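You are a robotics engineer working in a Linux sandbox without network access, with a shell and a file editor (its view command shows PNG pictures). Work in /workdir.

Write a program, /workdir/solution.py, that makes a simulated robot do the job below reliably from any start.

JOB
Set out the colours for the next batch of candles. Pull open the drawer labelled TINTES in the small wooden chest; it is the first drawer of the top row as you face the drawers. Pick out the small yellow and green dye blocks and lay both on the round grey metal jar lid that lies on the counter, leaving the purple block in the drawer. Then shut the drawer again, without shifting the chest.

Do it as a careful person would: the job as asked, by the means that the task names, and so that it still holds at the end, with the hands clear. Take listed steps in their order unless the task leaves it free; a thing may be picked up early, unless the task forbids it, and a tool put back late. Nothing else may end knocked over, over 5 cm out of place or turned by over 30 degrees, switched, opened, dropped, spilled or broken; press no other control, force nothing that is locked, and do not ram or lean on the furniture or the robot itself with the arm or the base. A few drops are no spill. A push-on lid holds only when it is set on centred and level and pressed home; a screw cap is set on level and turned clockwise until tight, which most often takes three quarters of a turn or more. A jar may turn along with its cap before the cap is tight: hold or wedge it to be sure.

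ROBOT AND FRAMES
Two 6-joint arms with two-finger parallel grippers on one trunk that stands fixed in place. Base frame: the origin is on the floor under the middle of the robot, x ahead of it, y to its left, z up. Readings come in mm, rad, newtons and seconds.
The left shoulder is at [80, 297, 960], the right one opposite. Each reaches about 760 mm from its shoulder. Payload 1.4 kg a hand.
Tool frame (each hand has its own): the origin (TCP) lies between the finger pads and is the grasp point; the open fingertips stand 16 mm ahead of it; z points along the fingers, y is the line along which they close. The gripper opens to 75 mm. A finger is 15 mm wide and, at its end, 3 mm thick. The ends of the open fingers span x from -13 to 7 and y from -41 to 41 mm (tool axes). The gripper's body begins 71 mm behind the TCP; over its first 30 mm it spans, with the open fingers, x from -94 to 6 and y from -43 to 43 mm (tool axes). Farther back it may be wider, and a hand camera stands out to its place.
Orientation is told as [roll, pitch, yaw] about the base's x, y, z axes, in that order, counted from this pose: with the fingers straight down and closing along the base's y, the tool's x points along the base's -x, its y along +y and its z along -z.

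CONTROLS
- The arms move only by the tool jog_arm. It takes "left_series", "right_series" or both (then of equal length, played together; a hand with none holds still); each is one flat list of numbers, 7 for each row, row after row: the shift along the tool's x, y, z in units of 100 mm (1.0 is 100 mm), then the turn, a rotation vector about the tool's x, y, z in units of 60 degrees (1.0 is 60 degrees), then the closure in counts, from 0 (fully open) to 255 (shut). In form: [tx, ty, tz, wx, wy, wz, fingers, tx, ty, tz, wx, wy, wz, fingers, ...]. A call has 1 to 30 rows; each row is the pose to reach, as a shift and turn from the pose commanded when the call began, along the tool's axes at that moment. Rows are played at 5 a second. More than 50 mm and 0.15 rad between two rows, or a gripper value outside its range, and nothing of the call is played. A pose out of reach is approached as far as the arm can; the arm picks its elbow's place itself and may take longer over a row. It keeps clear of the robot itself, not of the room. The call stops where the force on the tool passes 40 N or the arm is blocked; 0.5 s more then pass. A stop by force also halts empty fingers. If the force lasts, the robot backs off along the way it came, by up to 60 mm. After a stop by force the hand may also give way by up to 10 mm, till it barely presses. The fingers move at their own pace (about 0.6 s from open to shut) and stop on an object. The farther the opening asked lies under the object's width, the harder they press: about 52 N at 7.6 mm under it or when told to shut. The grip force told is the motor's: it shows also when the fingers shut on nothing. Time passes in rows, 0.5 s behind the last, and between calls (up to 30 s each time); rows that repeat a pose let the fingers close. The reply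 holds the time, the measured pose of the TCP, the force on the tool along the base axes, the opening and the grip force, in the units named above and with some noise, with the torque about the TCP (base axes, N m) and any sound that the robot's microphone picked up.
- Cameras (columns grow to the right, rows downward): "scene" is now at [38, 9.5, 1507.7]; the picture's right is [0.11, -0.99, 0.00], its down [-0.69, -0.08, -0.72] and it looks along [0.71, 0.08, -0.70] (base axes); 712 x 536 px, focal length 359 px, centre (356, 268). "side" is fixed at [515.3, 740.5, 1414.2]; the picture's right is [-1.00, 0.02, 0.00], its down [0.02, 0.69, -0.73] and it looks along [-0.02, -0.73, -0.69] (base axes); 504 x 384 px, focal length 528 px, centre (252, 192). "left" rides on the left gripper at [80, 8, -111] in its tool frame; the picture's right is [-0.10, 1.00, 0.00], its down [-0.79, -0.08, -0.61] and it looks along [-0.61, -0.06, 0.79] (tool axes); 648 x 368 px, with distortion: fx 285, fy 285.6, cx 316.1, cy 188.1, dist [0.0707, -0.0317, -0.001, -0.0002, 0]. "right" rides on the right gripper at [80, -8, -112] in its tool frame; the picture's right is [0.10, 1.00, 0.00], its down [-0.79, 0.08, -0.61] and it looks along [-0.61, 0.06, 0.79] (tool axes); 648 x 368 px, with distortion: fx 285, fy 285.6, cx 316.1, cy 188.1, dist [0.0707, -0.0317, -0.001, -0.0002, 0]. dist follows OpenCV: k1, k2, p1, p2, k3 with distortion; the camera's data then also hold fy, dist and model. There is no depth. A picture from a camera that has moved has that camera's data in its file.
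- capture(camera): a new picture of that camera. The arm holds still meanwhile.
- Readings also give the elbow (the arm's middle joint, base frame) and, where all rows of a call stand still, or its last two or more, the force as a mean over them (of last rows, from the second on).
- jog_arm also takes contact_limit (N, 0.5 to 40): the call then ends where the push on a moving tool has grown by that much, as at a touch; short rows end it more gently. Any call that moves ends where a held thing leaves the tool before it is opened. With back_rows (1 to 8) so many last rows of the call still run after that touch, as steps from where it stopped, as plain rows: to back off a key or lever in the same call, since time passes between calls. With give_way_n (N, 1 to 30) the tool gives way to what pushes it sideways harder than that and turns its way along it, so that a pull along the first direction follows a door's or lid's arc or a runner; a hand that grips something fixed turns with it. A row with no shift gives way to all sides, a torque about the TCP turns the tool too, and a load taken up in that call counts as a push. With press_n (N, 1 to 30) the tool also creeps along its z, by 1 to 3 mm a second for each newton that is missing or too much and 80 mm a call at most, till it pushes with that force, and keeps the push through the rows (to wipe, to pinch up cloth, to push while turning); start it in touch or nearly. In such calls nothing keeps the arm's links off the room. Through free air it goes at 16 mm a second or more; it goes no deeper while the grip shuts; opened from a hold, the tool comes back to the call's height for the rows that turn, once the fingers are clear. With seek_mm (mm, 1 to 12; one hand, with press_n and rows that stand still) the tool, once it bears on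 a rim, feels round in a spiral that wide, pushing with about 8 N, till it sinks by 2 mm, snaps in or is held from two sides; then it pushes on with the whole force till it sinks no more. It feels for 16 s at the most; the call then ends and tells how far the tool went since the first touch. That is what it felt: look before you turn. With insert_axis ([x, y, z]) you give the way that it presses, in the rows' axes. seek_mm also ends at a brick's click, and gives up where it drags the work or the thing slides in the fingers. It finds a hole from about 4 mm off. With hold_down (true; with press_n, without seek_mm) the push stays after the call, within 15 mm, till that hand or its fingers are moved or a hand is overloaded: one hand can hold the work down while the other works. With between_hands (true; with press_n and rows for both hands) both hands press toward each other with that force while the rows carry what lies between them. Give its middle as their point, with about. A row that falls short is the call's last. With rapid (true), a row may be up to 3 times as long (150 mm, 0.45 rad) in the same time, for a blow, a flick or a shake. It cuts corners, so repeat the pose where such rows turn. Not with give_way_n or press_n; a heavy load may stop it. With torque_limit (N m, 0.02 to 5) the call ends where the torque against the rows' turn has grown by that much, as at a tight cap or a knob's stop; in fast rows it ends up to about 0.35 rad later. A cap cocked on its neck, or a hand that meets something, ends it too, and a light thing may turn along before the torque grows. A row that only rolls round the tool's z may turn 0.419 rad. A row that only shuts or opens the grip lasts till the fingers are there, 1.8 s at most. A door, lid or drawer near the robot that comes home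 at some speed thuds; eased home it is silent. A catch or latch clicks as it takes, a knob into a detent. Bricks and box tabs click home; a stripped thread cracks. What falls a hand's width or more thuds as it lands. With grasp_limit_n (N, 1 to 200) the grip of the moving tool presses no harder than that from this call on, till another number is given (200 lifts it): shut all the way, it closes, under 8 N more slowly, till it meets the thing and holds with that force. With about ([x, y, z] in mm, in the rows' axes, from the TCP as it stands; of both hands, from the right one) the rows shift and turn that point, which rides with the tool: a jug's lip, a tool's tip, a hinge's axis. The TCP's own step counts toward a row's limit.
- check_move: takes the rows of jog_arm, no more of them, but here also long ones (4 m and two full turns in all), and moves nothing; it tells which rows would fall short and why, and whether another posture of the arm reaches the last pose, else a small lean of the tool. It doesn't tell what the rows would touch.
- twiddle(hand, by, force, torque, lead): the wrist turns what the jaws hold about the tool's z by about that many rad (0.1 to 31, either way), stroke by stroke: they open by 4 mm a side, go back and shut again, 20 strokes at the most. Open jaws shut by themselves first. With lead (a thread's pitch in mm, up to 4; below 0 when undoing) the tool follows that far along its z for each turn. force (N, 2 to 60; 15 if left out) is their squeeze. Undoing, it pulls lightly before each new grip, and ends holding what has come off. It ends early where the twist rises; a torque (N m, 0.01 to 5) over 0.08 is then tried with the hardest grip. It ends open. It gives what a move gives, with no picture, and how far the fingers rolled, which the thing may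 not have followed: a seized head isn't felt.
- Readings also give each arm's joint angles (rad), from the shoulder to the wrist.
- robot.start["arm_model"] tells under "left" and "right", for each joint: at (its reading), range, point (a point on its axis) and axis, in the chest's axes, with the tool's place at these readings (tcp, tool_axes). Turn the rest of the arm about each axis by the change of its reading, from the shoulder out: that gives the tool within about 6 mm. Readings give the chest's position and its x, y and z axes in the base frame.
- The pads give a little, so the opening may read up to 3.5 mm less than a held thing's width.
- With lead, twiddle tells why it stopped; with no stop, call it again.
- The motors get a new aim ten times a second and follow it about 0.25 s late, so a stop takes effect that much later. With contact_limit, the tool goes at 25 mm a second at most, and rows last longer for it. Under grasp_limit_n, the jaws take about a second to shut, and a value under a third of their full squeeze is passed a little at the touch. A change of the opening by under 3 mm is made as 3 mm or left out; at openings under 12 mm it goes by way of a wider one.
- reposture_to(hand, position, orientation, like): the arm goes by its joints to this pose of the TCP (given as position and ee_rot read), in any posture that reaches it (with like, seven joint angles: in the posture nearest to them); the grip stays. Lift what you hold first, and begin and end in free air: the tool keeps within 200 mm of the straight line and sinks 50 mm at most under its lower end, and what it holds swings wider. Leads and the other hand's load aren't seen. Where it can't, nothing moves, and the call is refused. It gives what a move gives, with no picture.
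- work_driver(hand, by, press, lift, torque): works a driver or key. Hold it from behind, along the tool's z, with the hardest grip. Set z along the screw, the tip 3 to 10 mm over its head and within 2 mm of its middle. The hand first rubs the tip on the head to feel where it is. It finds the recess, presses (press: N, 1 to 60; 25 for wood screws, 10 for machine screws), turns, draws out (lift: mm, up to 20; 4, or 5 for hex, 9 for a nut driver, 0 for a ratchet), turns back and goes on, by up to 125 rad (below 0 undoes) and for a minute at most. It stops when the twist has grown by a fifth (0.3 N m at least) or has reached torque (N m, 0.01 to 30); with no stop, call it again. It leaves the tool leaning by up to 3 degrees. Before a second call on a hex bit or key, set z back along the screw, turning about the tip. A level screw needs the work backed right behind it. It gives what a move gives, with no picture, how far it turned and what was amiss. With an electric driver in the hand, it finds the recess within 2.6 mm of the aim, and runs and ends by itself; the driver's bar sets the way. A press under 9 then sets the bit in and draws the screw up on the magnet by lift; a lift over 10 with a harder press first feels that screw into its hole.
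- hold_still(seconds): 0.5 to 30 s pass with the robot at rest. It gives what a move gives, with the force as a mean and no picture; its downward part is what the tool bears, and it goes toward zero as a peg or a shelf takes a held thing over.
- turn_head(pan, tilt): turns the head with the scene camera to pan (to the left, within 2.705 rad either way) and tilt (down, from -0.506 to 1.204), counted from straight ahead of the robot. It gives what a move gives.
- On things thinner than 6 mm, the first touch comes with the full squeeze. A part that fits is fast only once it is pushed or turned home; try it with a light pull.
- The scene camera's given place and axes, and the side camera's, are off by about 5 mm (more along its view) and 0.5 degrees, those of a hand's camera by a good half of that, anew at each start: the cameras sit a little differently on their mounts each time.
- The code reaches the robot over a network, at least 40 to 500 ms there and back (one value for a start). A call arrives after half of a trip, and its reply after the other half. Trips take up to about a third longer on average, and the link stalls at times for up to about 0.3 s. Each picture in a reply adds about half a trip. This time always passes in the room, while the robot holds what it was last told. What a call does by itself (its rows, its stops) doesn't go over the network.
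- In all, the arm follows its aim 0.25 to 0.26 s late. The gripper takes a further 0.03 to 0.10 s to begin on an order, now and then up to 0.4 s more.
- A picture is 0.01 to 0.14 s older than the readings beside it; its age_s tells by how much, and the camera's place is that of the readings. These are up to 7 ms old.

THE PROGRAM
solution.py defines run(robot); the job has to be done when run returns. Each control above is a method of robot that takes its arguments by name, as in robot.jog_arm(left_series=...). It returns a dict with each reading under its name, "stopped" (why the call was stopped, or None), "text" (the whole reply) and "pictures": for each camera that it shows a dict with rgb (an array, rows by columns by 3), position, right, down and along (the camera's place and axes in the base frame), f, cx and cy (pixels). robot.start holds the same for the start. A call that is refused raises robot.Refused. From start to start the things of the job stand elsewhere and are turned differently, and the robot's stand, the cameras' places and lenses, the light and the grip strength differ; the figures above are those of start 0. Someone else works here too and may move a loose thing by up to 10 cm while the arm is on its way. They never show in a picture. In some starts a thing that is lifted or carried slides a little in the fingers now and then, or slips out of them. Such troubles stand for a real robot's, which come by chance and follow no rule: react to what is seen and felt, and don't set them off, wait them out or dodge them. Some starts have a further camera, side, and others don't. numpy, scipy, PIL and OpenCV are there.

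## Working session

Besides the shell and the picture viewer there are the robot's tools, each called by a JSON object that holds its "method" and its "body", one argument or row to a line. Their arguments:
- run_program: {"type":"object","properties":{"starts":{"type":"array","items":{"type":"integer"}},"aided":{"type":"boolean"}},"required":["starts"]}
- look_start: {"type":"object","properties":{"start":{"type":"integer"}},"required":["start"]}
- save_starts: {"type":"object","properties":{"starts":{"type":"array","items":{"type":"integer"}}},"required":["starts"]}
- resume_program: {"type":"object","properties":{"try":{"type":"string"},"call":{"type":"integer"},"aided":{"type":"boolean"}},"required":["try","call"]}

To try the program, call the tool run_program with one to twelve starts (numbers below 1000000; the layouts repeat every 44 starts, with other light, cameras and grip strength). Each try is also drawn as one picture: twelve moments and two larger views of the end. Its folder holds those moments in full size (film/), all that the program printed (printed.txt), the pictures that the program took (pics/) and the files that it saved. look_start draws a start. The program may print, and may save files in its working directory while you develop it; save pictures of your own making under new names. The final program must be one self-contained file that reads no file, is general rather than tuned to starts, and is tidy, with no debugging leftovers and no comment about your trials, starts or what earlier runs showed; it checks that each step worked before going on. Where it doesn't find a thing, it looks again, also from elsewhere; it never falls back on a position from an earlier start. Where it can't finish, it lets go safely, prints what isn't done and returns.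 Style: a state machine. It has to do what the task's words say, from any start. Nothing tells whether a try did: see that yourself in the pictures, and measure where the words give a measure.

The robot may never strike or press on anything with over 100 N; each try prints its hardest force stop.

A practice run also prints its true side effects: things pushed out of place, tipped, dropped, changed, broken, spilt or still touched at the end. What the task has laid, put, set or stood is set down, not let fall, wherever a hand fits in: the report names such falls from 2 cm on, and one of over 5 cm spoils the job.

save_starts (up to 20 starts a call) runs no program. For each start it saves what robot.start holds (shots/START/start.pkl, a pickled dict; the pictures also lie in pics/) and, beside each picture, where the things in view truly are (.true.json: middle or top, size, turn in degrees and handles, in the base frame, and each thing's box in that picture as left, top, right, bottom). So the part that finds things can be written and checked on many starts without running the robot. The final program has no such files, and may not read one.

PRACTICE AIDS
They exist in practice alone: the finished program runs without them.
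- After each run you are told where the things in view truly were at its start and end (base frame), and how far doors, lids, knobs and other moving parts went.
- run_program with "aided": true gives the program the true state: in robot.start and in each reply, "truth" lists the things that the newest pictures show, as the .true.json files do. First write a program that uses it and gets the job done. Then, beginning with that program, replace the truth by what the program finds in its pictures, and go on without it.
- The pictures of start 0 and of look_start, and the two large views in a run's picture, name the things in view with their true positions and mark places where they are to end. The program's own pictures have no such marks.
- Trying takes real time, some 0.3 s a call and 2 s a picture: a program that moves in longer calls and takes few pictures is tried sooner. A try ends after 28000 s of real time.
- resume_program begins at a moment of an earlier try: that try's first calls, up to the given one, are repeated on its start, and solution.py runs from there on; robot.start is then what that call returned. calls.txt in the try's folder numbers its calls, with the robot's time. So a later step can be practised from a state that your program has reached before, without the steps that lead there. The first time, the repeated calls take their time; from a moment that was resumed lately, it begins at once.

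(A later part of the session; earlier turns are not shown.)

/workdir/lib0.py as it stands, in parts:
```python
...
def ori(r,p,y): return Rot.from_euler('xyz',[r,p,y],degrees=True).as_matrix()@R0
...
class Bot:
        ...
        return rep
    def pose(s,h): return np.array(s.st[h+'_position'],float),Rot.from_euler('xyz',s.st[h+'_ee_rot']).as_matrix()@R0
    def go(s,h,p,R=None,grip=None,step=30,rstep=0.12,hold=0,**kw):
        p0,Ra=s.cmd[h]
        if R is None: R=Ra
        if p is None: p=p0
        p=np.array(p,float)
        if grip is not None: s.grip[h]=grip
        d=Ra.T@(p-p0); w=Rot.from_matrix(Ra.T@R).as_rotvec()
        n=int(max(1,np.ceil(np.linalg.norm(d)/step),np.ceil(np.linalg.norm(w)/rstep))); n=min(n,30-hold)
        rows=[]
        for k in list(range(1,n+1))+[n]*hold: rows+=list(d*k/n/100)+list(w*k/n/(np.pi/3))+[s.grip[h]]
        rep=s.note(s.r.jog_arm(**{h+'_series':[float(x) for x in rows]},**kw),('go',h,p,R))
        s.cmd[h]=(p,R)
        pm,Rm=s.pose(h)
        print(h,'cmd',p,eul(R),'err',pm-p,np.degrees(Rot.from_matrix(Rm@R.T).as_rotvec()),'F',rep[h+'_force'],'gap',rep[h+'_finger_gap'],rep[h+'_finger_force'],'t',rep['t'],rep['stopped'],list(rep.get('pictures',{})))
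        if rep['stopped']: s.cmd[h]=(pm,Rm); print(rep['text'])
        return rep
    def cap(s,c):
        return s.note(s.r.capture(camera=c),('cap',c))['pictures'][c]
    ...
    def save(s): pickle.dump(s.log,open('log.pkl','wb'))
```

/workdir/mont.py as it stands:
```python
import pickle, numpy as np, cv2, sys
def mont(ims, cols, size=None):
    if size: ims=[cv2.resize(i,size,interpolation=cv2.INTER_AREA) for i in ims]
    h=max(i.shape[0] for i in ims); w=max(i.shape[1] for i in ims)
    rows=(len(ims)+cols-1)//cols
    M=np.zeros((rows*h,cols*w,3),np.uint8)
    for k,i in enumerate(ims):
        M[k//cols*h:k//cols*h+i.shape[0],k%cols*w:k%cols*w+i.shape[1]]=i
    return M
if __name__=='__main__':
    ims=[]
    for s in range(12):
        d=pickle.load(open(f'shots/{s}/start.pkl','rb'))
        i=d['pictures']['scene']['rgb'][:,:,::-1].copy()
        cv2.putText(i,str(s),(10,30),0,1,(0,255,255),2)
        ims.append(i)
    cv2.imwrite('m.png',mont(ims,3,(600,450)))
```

View /workdir/m.png

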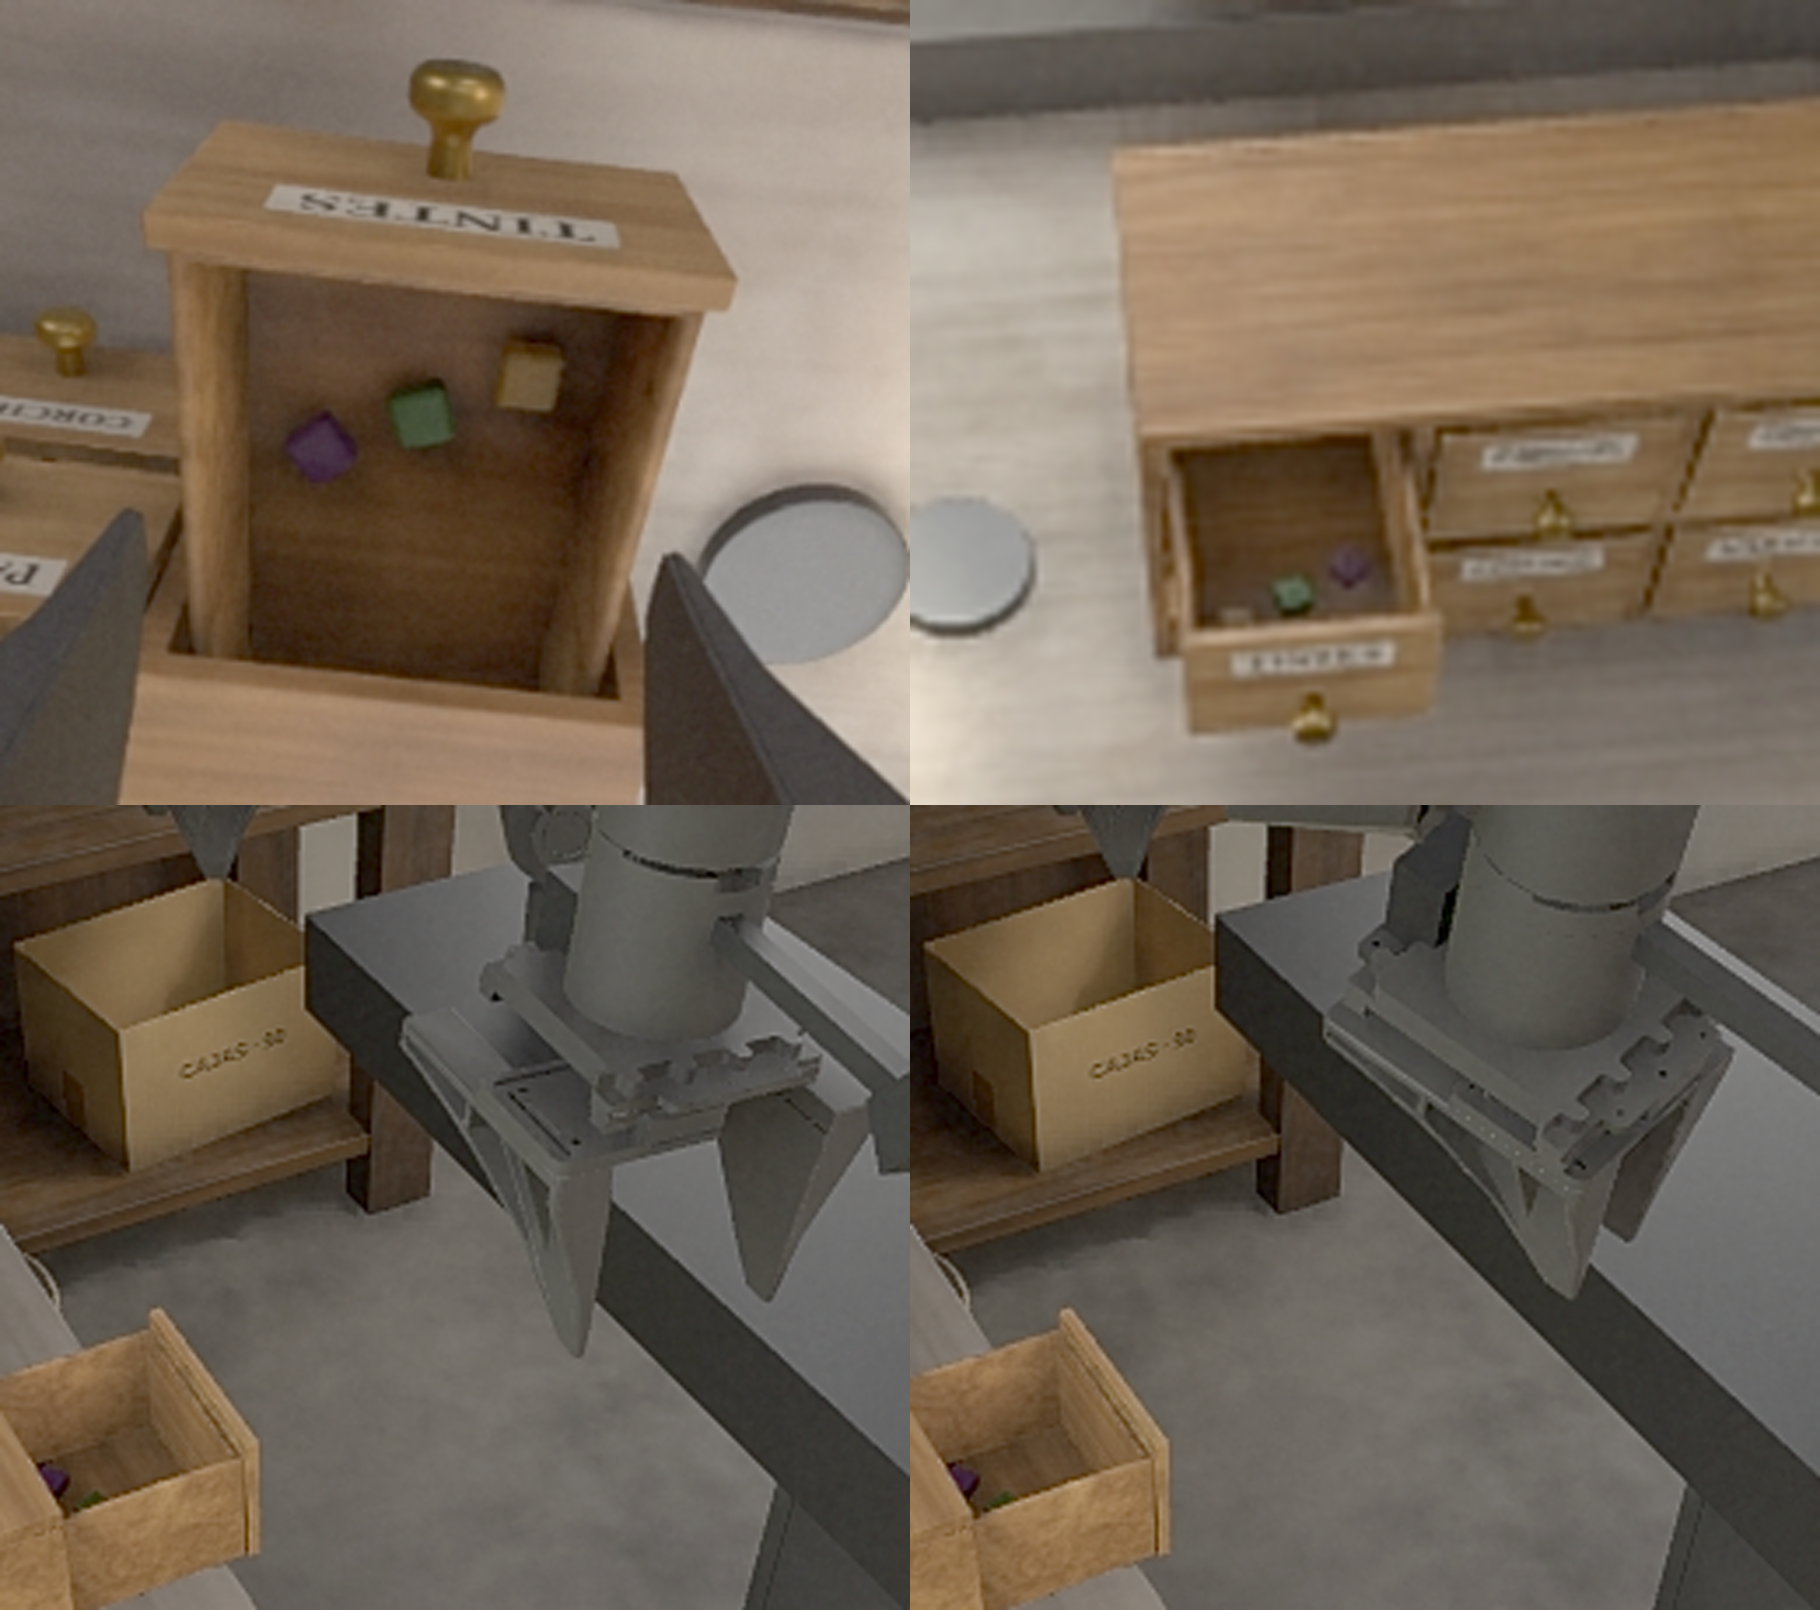

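```bash
cd /workdir; python3 - <<'E'
import re
s=open('lib0.py').read()
s=s.replace("if rep['stopped']: s.cmd[h]=(pm,Rm); print(rep['text'])","if rep['stopped'] or any('out of reach' in k for k in rep): s.cmd[h]=(pm,Rm); print(rep['stopped'],[(k,v) for k,v in rep.items() if ' ' in k and 'joint' not in k and 'chest' not in k and 'head' not in k])")
open('lib0.py','w').write(s)
E
cat > e3.py <<'E'
def run(robot):
    b=Bot(robot)
    try:
        b.go('left',[330,250,1000],ori(0,0,0))
        b.go('right',[400,-60,880],ori(0,0,0),grip=160)
        b.go('left',[430,100,930],ori(0,-50,-90))
        b.go('left',[430,40,925],ori(0,-60,-90)); b.cap('left'); b.cap('right')
        b.go('right',None,grip=255,hold=3); b.cap('left'); b.cap('right')
        b.go('right',None,grip=200,hold=3); b.cap('right')
        b.go('right',None,grip=100,hold=3); b.cap('right')
        b.go('right',None,grip=0,hold=3); b.cap('right')
        b.go('right',[430,-50,880],ori(0,0,-80),grip=160); b.cap('left')
        b.go('right',[430,-110,880],ori(0,0,0),grip=160)
        b.go('right',[430,-110,880],ori(0,0,90),grip=160); b.cap('left')
        b.go('right',[430,-110,880],ori(0,0,45),grip=160); b.cap('left')
    finally: b.save()
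E
cat lib0.py e3.py > solution.py
```

```text
(no output)
```

{"method": "run_program", "body": {
  "starts": [17],
  "aided": true
}}

```text
start 17: the program ran to its end; ended at 31 s after 22 calls; force stops 0; side effects: none; picture: runs/006_start17/film.png
truly, at the start (base frame, mm): dye drawer middle [731.0, -73.0, 830.0], slid to 0.0 (shut 0.0, open 100.0); metal jar lid middle [620.0, 90.0, 726.0], turned -69.0 degrees; wick drawer middle [731.0, -180.0, 830.0], slid to 0.0 (shut 0.0, open 100.0); tag drawer middle [731.0, -288.0, 830.0], slid to 0.0 (shut 0.0, open 100.0); cork drawer middle [731.0, -180.0, 753.0], slid to 0.0 (shut 0.0, open 100.0); small drawer chest middle [752.0, -180.0, 801.0], turned -90.0 degrees; sundries drawer middle [731.0, -288.0, 753.0], slid to 0.0 (shut 0.0, open 100.0); clip drawer middle [731.0, -73.0, 753.0], slid to 0.0 (shut 0.0, open 100.0)
truly, at the end (base frame, mm): dye drawer middle [731.0, -73.0, 830.0], slid to 0.0 (shut 0.0, open 100.0); metal jar lid middle [620.0, 90.0, 726.0], turned -69.0 degrees; wick drawer middle [731.0, -180.0, 830.0], slid to 0.0 (shut 0.0, open 100.0); clip drawer middle [731.0, -73.0, 753.0], slid to 0.0 (shut 0.0, open 100.0); cork drawer middle [731.0, -180.0, 753.0], slid to 0.0 (shut 0.0, open 100.0); small drawer chest middle [752.0, -180.0, 801.0], turned -90.0 degrees; tag drawer middle [731.0, -288.0, 830.0], slid to 0.0 (shut 0.0, open 100.0); cork stopper middle [762.0, -192.0, 742.0], turned -90.0 degrees; sundries drawer middle [731.0, -288.0, 753.0], slid to 0.0 (shut 0.0, open 100.0); flat brush middle [704.0, 329.0, 757.0], turned -170.0 degrees
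truly, parts that move: dye drawer slides from 0 (shut) to 100 (open) mm: 0 at the start, 0 to 0 on the way, 0 at the end; wick drawer slides from 0 (shut) to 100 (open) mm: 0 at the start, 0 to 0 on the way, 0 at the end; tag drawer slides from 0 (shut) to 100 (open) mm: 0 at the start, 0 to 0 on the way, 0 at the end; cork drawer slides from 0 (shut) to 100 (open) mm: 0 at the start, 0 to 0 on the way, 0 at the end; sundries drawer slides from 0 (shut) to 100 (open) mm: 0 at the start, 0 to 0 on the way, 0 at the end; clip drawer slides from 0 (shut) to 100 (open) mm: 0 at the start, 0 to 0 on the way, 0 at the end
left cmd [ 330.  250. 1000.] [0. 0. 0.] err [ 1.1 -0.5 -1.8] [0.3 0.  0.3] F [3.5, -1.8, 2.7] gap 75.0 0.1 t 1.5 None []
right cmd [400. -60. 880.] [0. 0. 0.] err [ 0.5 -4.9  1.9] [ 0.5 -0.2  0. ] F [-11.1, -6.2, -1.5] gap 27.7 0.0 t 3.2 None []
left cmd [430. 100. 930.] [ -0. -50. -90.] err [0.3 1.7 1.8] [0.3 0.  0.7] F [-6.8, 0.6, -2.0] gap 75.0 0.0 t 7.0 None []
left cmd [430.  40. 925.] [ -0. -60. -90.] err [2.5 0.5 4.4] [ 0.2 -1.2  0.3] F [-2.9, 1.6, 2.6] gap 75.0 0.1 t 8.3 None []
right cmd [400. -60. 880.] [0. 0. 0.] err [ 0.4 -3.6  1.3] [0.4 0.  0.2] F [-4.7, -3.7, -1.1] gap 0.0 41.6 t 10.8 None []
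right cmd [400. -60. 880.] [0. 0. 0.] err [ 1.  -3.5  1.2] [ 0.4 -0.2  0.2] F [-0.5, -0.9, 0.6] gap 16.0 0.0 t 13.3 None []
right cmd [400. -60. 880.] [0. 0. 0.] err [ 0.4 -3.8  1.1] [0.3 0.  0.2] F [-4.5, -2.9, -1.2] gap 46.0 0.1 t 15.4 None []
right cmd [400. -60. 880.] [0. 0. 0.] err [ 0.9 -3.8  1. ] [ 0.2 -0.2  0.3] F [-1.7, -0.9, 0.3] gap 75.0 0.2 t 17.5 None []
right cmd [430. -50. 880.] [  0.   0. -80.] err [-1.9 -0.3 -6.1] [-0.7  1.   0.5] F [1.2, 0.6, -0.3] gap 27.8 0.1 t 21.0 None []
right cmd [ 430. -110.  880.] [0. 0. 0.] err [0.1 0.7 2.5] [-0.1 -0.5 -0. ] F [0.5, 0.9, 1.4] gap 27.8 0.0 t 24.5 None []
right cmd [ 430. -110.  880.] [ 0.  0. 90.] err [ 0.3 -1.9 -4.1] [-0.5  0.7 -0.3] F [7.0, 3.3, 0.3] gap 27.8 0.1 t 28.1 None []
right cmd [ 430. -110.  880.] [ 0.  0. 45.] err [-0.3  0.6  3.6] [ 0.2 -0.4  0.6] F [-6.1, -2.7, -1.2] gap 27.8 0.0 t 30.6 None []
```

```bash
cd /workdir; ls runs/006_start17/pics/*.png; python3 -c "
import cv2,numpy as np,glob
from mont import mont
g=lambda i:(255*(i/255.)**0.55).astype(np.uint8)
fs=sorted(glob.glob('runs/006_start17/pics/*left.png'))[1:]+sorted(glob.glob('runs/006_start17/pics/*right.png'))[2:3]
cv2.imwrite('m.png',mont([cv2.resize(g(cv2.imread(f))[::-1,::-1],None,fx=1.45,fy=1.45,interpolation=cv2.INTER_CUBIC) for f in fs],2))"
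```

```text
runs/006_start17/pics/000_left.png
runs/006_start17/pics/000_right.png
runs/006_start17/pics/000_scene.png
runs/006_start17/pics/000_side.png
runs/006_start17/pics/006_left.png
runs/006_start17/pics/007_right.png
runs/006_start17/pics/009_left.png
runs/006_start17/pics/010_right.png
runs/006_start17/pics/013_right.png
runs/006_start17/pics/015_right.png
runs/006_start17/pics/017_right.png
runs/006_start17/pics/020_left.png
runs/006_start17/pics/024_left.png
runs/006_start17/pics/026_left.png
```

View /workdir/m.png

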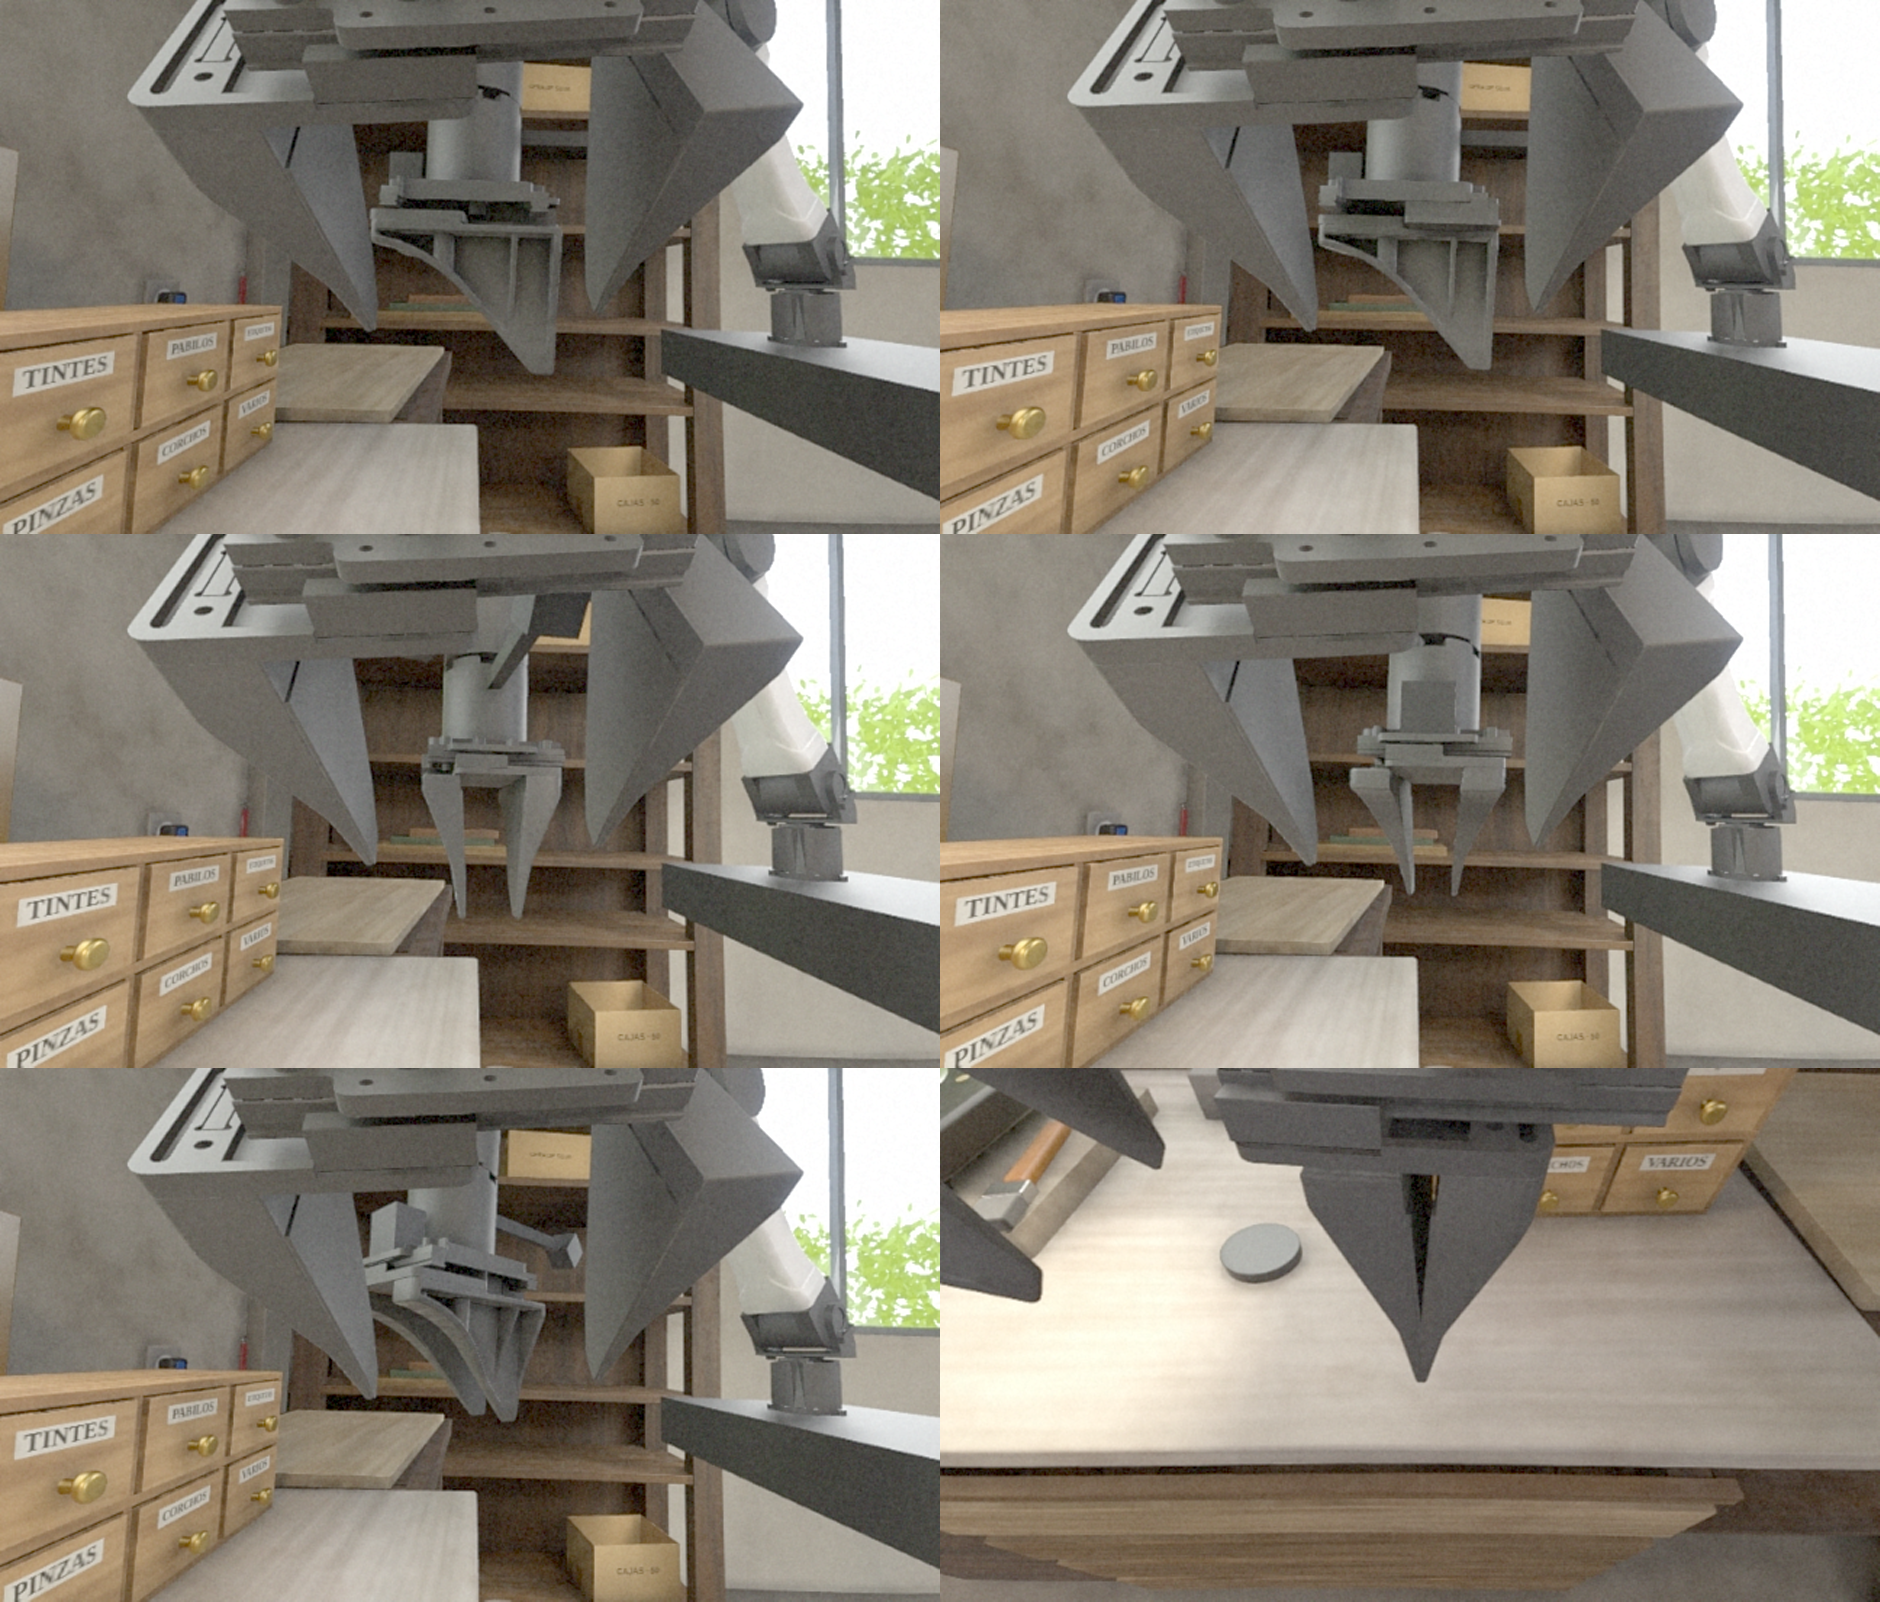

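```bash
cd /workdir; cat > vis.py <<'E'
import numpy as np, cv2, pickle
from scipy.spatial.transform import Rotation as Rot
R0=np.diag([-1.,1,-1])
np.set_printoptions(precision=2,suppress=True,linewidth=200)
def camR(p):
    R=np.array([p['right'],p['down'],p['along']],float); u,_,v=np.linalg.svd(R); return u@v
def Kof(p): return np.array([[p['f'],0,p['cx']],[0,p.get('fy',p['f']),p['cy']],[0,0,1.]]), np.array(p.get('dist',np.zeros(5)),float)
def proj(p,P,R=None,c=None):
    R=camR(p) if R is None else R; c=np.array(p['position']) if c is None else c
    K,d=Kof(p); P=np.asarray(P,float); Q=(P.reshape(-1,3)-c)@R.T
    return cv2.projectPoints(Q,np.zeros(3),np.zeros(3),K,d)[0].reshape(P.shape[:-1]+(2,))
def pose(r,h): return np.array(r[h+'_position'],float),Rot.from_euler('xyz',r[h+'_ee_rot']).as_matrix()@R0
def caps(run):
    L=pickle.load(open(run+'/log.pkl','rb')); st={}; out=[]
    for tag,r in L:
        st={**st,**r}
        if tag[0]=='cap': out.append((tag[1],r['pictures'][tag[1]],dict(st)))
    return out
def rect(p,o,eu,ev,ur,vr,sc=5,R=None,c=None,grid=10,gam=0.55):
    u=np.arange(ur[0],ur[1],1/sc); v=np.arange(vr[0],vr[1],1/sc)
    P=o+u[None,:,None]*eu+v[:,None,None]*ev
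    uv=proj(p,P,R,c).astype(np.float32)
    im=cv2.remap(p['rgb'][:,:,::-1].copy(),uv[...,0],uv[...,1],cv2.INTER_CUBIC)
    im=(255*(im/255.)**gam).astype(np.uint8)
    if grid:
      ov=im.copy()
      for g in range(-400,400,grid):
        if ur[0]<=g<ur[1]: x=int((g-ur[0])*sc); cv2.line(ov,(x,0),(x,im.shape[0]),(0,255,255) if g else (0,0,255),1); cv2.putText(im,str(g),(x+1,10),0,0.35,(0,0,255)); cv2.putText(ov,str(g),(x+1,10),0,0.35,(0,0,255))
        if vr[0]<=g<vr[1]: y=int((g-vr[0])*sc); cv2.line(ov,(0,y),(im.shape[1],y),(0,255,255) if g else (0,0,255),1); cv2.putText(im,str(g),(1,y-1),0,0.35,(0,0,255)); cv2.putText(ov,str(g),(1,y-1),0,0.35,(0,0,255))
      im=cv2.addWeighted(im,0.65,ov,0.35,0)
    return im
E
python3 -c "
from vis import *
from mont import mont
C=caps('runs/006_start17'); print([c[0] for c in C])
ims=[]
c,p,st=C[2]; o,R=pose(st,'right'); ims.append(rect(p,o+R[:,1]*8,R[:,0],R[:,2],(-110,40),(-110,40),6))
c,p,st=C[7]; o,R=pose(st,'right'); ims.append(rect(p,o+R[:,0]*4,R[:,1],R[:,2],(-75,75),(-110,40),6))
for k in (3,6):
  c,p,st=C[k]; o,R=pose(st,'right'); ims.append(rect(p,o+R[:,0]*6,R[:,1],R[:,2],(-75,75),(-110,40),6)); print(R.T@(p['position']-o), camR(p)@R)
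cv2.imwrite('m.png',mont(ims,2))"
```

```text
['left', 'right', 'left', 'right', 'right', 'right', 'right', 'left', 'left', 'left']
[  80.23   -7.7  -111.86] [[ 0.1   1.    0.  ]
 [-0.79  0.08 -0.61]
 [-0.61  0.06  0.79]]
[  80.11   -7.56 -111.86] [[ 0.1   1.   -0.  ]
 [-0.79  0.08 -0.61]
 [-0.61  0.06  0.79]]
```

View /workdir/m.png

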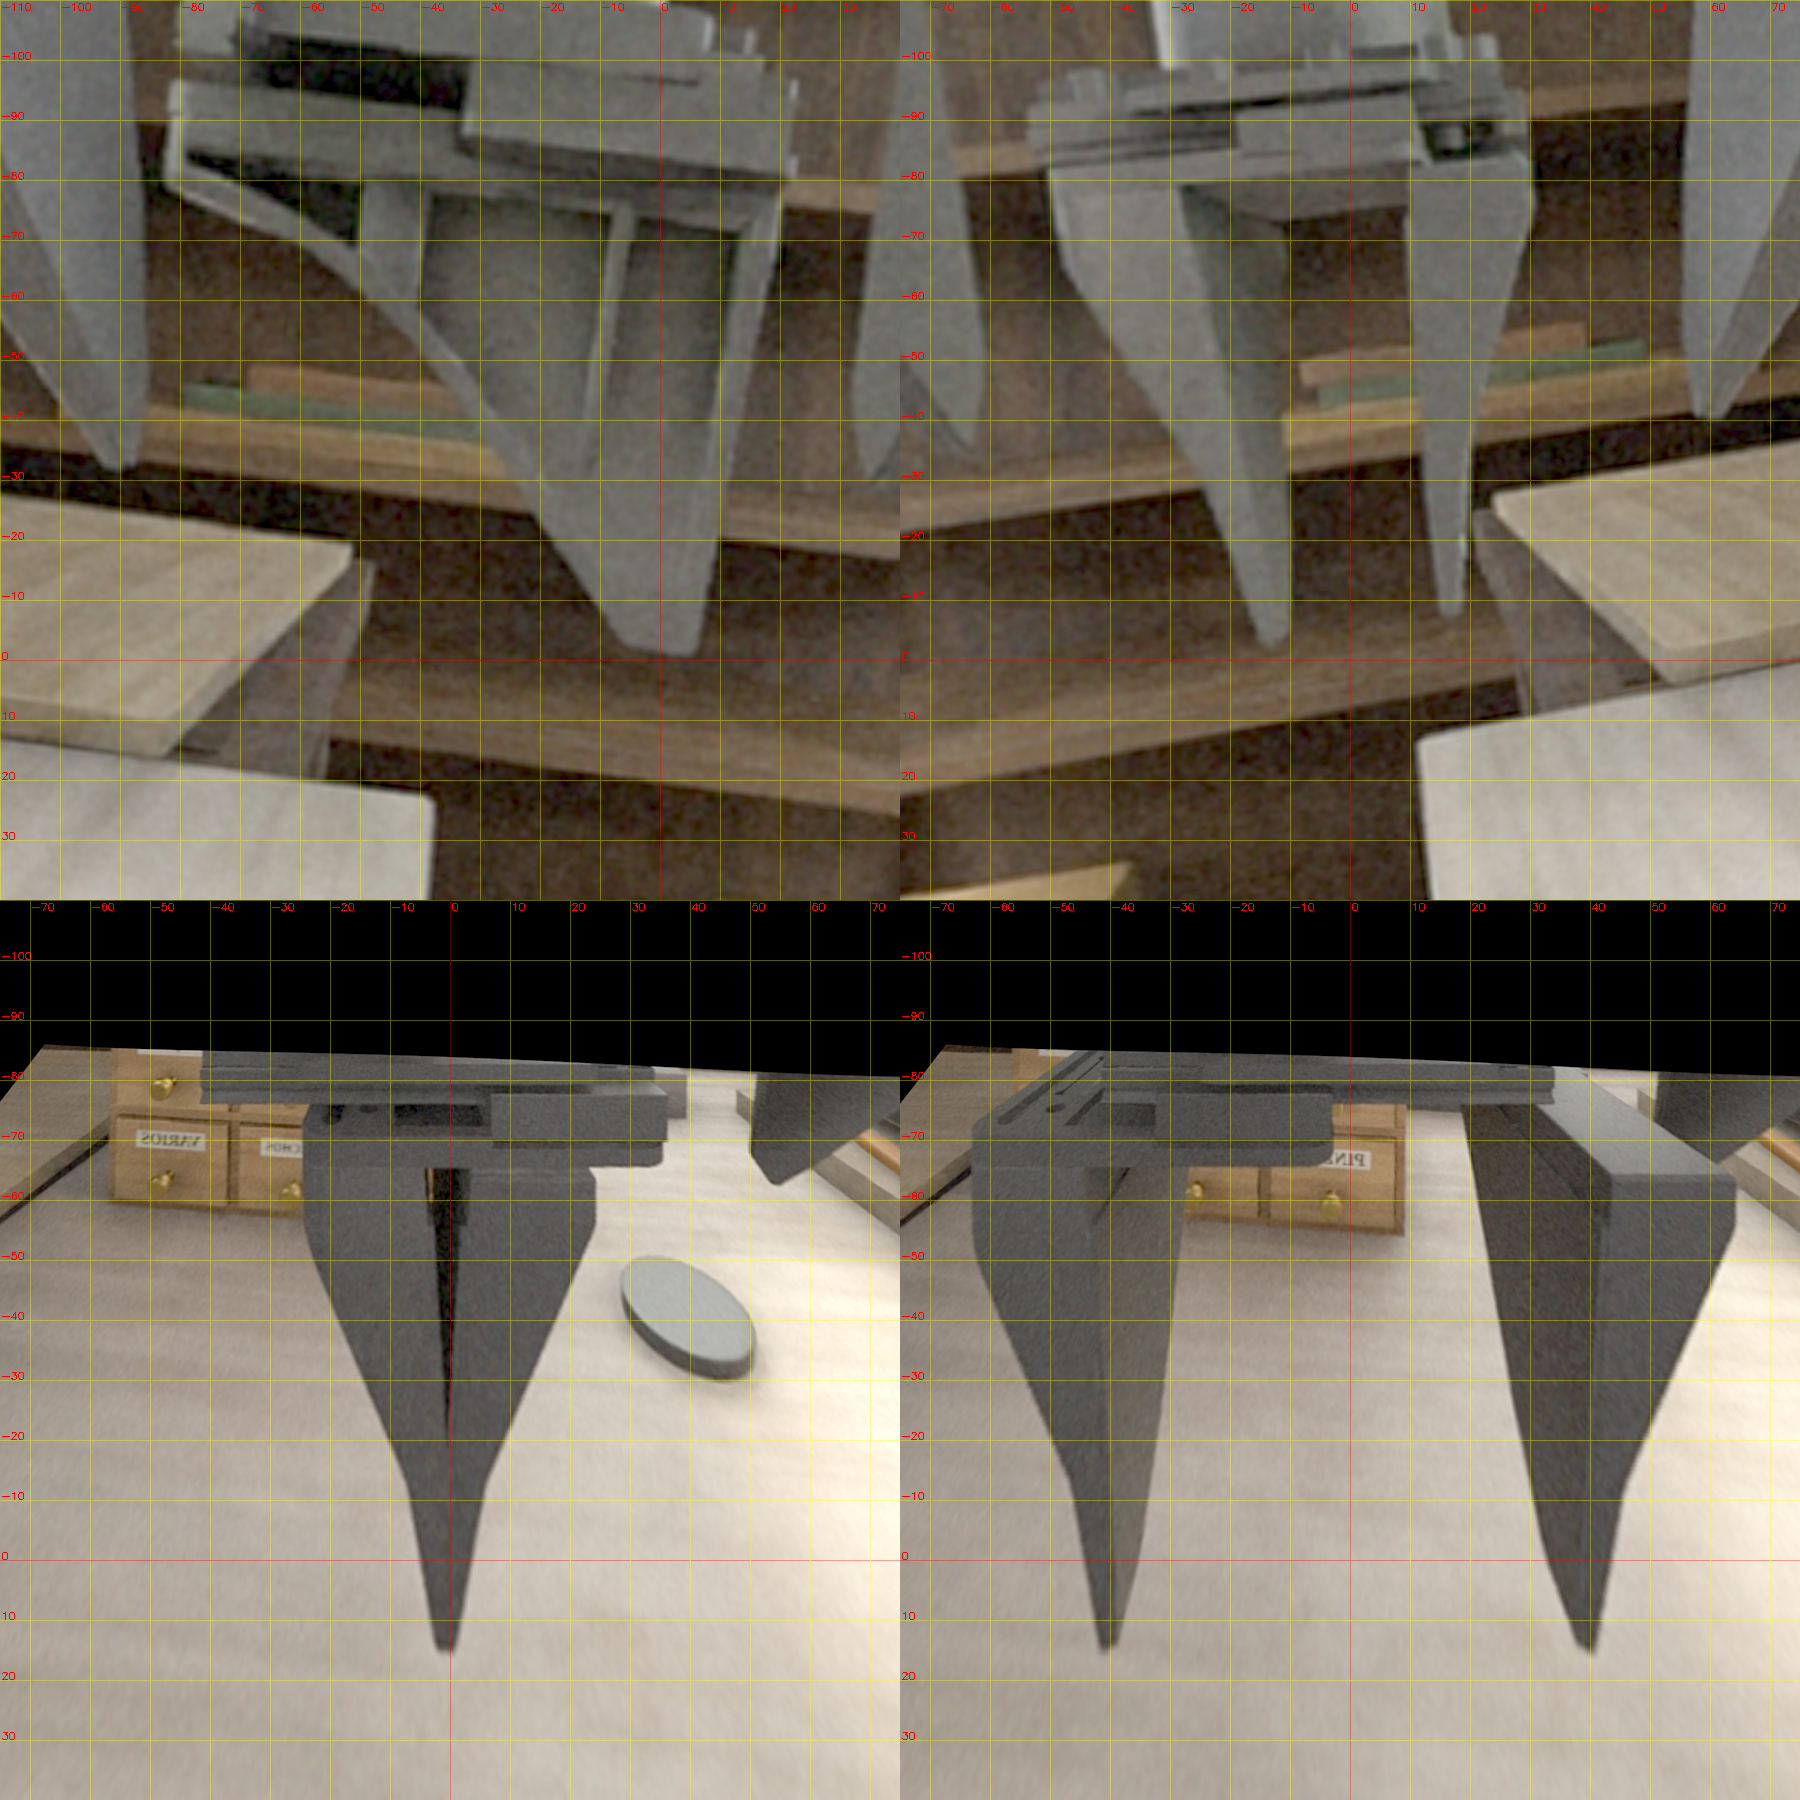

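```bash
cd /workdir; cat > zoom.py <<'E'
import cv2,numpy as np
def zoom(rgb,x0,x1,y0,y1,sc,gam=0.6,step=20):
    im=cv2.resize(rgb[y0:y1,x0:x1,::-1].copy(),None,fx=sc,fy=sc,interpolation=cv2.INTER_CUBIC)
    im=(255*(im/255.)**gam).astype(np.uint8)
    return im
E
python3 -c "
from vis import *; from zoom import zoom
C=caps('runs/004_start2'); 
c,p,st=C[1]; cv2.imwrite('m.png',zoom(p['rgb'],0,400,0,260,4))
print(proj(p,[[488,-15,720],[488,-15,882],[488,-345,720],[470,-73,828]])*4)
"
```

```text
[[1482.    282.19]
 [1453.33  926.78]
 [  77.01  134.39]
 [1229.04  672.99]]
```

View /workdir/m.png

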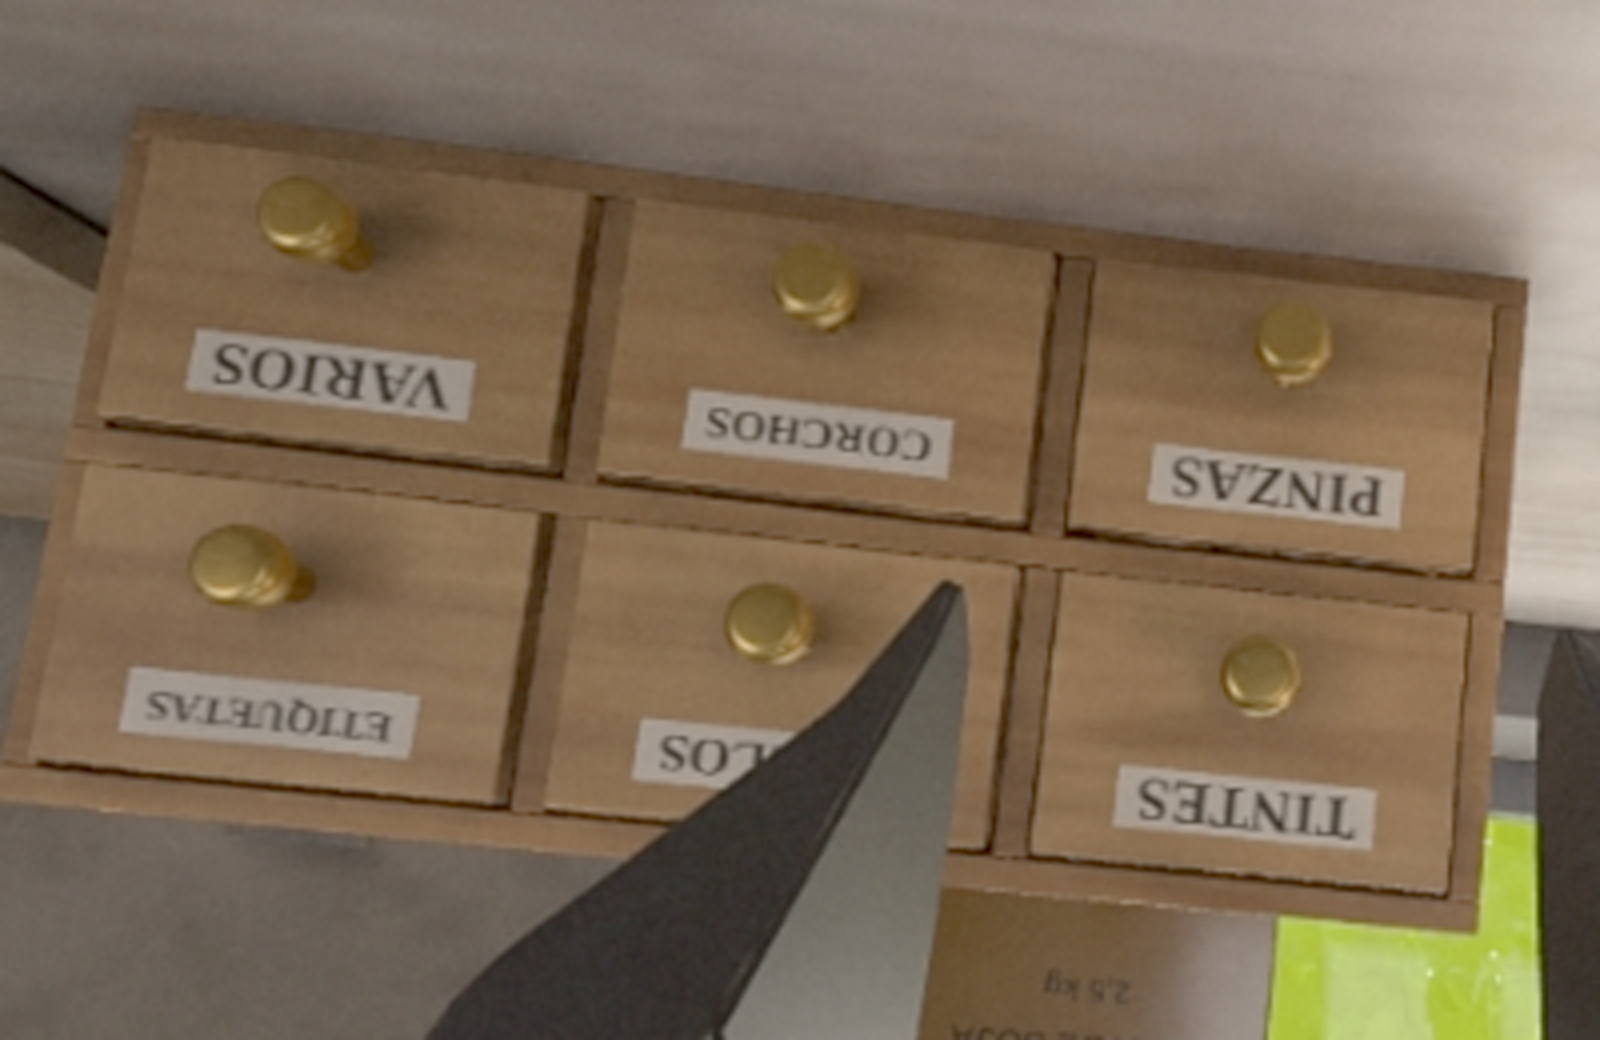

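```bash
cd /workdir; cat > ba.py <<'E'
from vis import *
from scipy.optimize import least_squares
C=caps('runs/004_start2'); c,p,st=C[1]
C2=caps('runs/005_start2'); c2,p2,st2=[x for x in C2 if abs(x[2]['right_position'][0]-430)<3 and x[0]=='right'][0]
lab={(1,1):[(1121,765),(1376,789),(1371,850),(1114,827)],(1,0):[(1155,444),(1404,470),(1399,529),(1148,502)],(0,0):[(689,389),(953,419),(947,478),(681,448)],(-1,0):[(198,328),(475,361),(468,421),(187,390)],(-1,1):[(131,668),(420,696),(411,759),(119,731)]}
kn={(1,1):(1259,673),(1,0):(1293,337),(0,0):(812,278),(-1,0):(297,211),(0,1):(764,619),(-1,1):(228,564)}
def model(x):
    pr,hw,z0,z1,kx,fw,f0,f1,ft,sw,sh=x[:11]
    P=[[488,-15,720],[488,-15,882],[488,-345,720]];U=[(1528,282),(1476,932),(139,106)]
    for (i,j),u in lab.items():
        y=-180+i*107.33; z=j*77-77
        P+=[[488-pr,y-hw,z+z0],[488-pr,y+hw,z+z0],[488-pr,y+hw,z+z1],[488-pr,y-hw,z+z1]];U+=u
    for (i,j),u in kn.items(): P.append([488-kx,-180+i*107.33,751+77*j]);U.append(u)
    y=-72.67
    P+=[[488-pr,y+fw,f1],[488-pr,y-fw,f1],[488-pr,y+fw,f0],[488-pr,y-fw,f0],[488-pr,y-214.67+fw,f1],[488-pr,y-214.67-fw,f1],[488-pr,y-214.67+fw,f0-77],[488-pr,y-214.67-fw,f0-77]]
    U+=[(1446,892),(1027,854),(1467,611),(1060,572),(493,802),(29,760),(588,193),(155,139)]
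    U=(np.array(U)+0.5)/4-0.5
    X=488-85.4-pr
    P2=[[X,y-fw,f0],[X,y+fw,f0],[X,y-fw,f1],[X,y+fw,f1],[X+ft,y-fw,f1],[X+ft,y+fw,f1],[X,y-hw,z0],[X,y+hw,z0],[X,y+hw,z1],[X,y-hw,z1],[443,-48.67,818],[455,-72.67,818],[467,-96.67,818]]
    U2=[(224,121),(679,172),(146,210),(737,277),(147,246),(731,308),(277,184),(613,220),(620,248),(264,209),(530,379),(420,418),(320,449)]
    U2=(np.array(U2)+0.5)/3.5-0.5+[200,0]
    return np.array(P,float),U,np.array(P2,float),U2
def cams(x): return [(camR(q)@Rot.from_rotvec(v[:3]).as_matrix().T,np.array(q['position'])+v[3:]) for q,v in((p,x[11:17]),(p2,x[17:23]))]
def f(x):
    P,U,P2,U2=model(x); a,b=cams(x)
    return np.r_[(proj(p,P,*a)-U).ravel(),(proj(p2,P2,*b)-U2).ravel()]
r=least_squares(f,np.r_[3,28,850,864,22,48,806,873,6,41,862,np.zeros(12)])
print(r.x[:11],np.degrees(r.x[11:14]),r.x[14:17],np.degrees(r.x[17:20]),r.x[20:23]); print(r.fun.std(),r.fun)
a,b=cams(r.x)
from mont import mont
E=np.eye(3)
ims=[rect(p,np.array([488-r.x[0],-72.67,828]),-E[1],-E[2],(-70,70),(-70,70),6,*a)]
for z in (810,860,873): ims.append(rect(p2,np.array([488-85.4,-72.67,z]),-E[1],-E[0],(-70,70),(-110,30),6,*b))
cv2.imwrite('m.png',mont(ims,2)); print(b[1])
E
python3 ba.py
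```

```text
[     4.01     30.16    849.99    864.28     20.9      48.38    806.34    872.49      5.32  -7067.45 -15033.43] [-1.86 -0.81 -1.38] [ 2.89  1.66 -3.22] [-3.05 -0.97 -0.67] [-0.78  6.19 -2.7 ]
0.4361066132529573 [ 0.32 -0.73  0.52  1.21 -0.92  0.16 -0.5  -0.4  -0.08 -0.06 -0.12 -0.09 -0.43 -0.59 -0.44 -0.11 -0.2   0.18 -0.23 -0.08 -0.22 -0.03  0.46 -0.03  0.35  0.4   0.09  0.35  0.35  0.12  0.35  0.45  0.8
  0.49  0.09  0.55  0.13  0.17  0.45 -0.53  0.51 -0.34 -0.09 -0.16  0.18 -0.12  0.13 -0.52 -0.29 -0.36 -0.59 -0.22 -0.09  0.16 -0.02  0.05  0.73 -0.42 -0.17  0.15  0.47 -0.32  0.02  0.84  0.37 -0.
 -0.5   0.33 -1.14 -0.11  0.11 -0.08 -0.53 -0.21 -0.22 -0.88 -0.55 -0.84 -0.47 -0.05  0.27 -0.39  0.06 -0.42 -0.87  0.18  0.4   0.4  -0.14  0.77  0.29  0.09  0.46 -0.06 -0.18  0.53  0.65 -0.05  0.49
  0.9 ]
[ 346.92  -73.91 1042.5 ]
```

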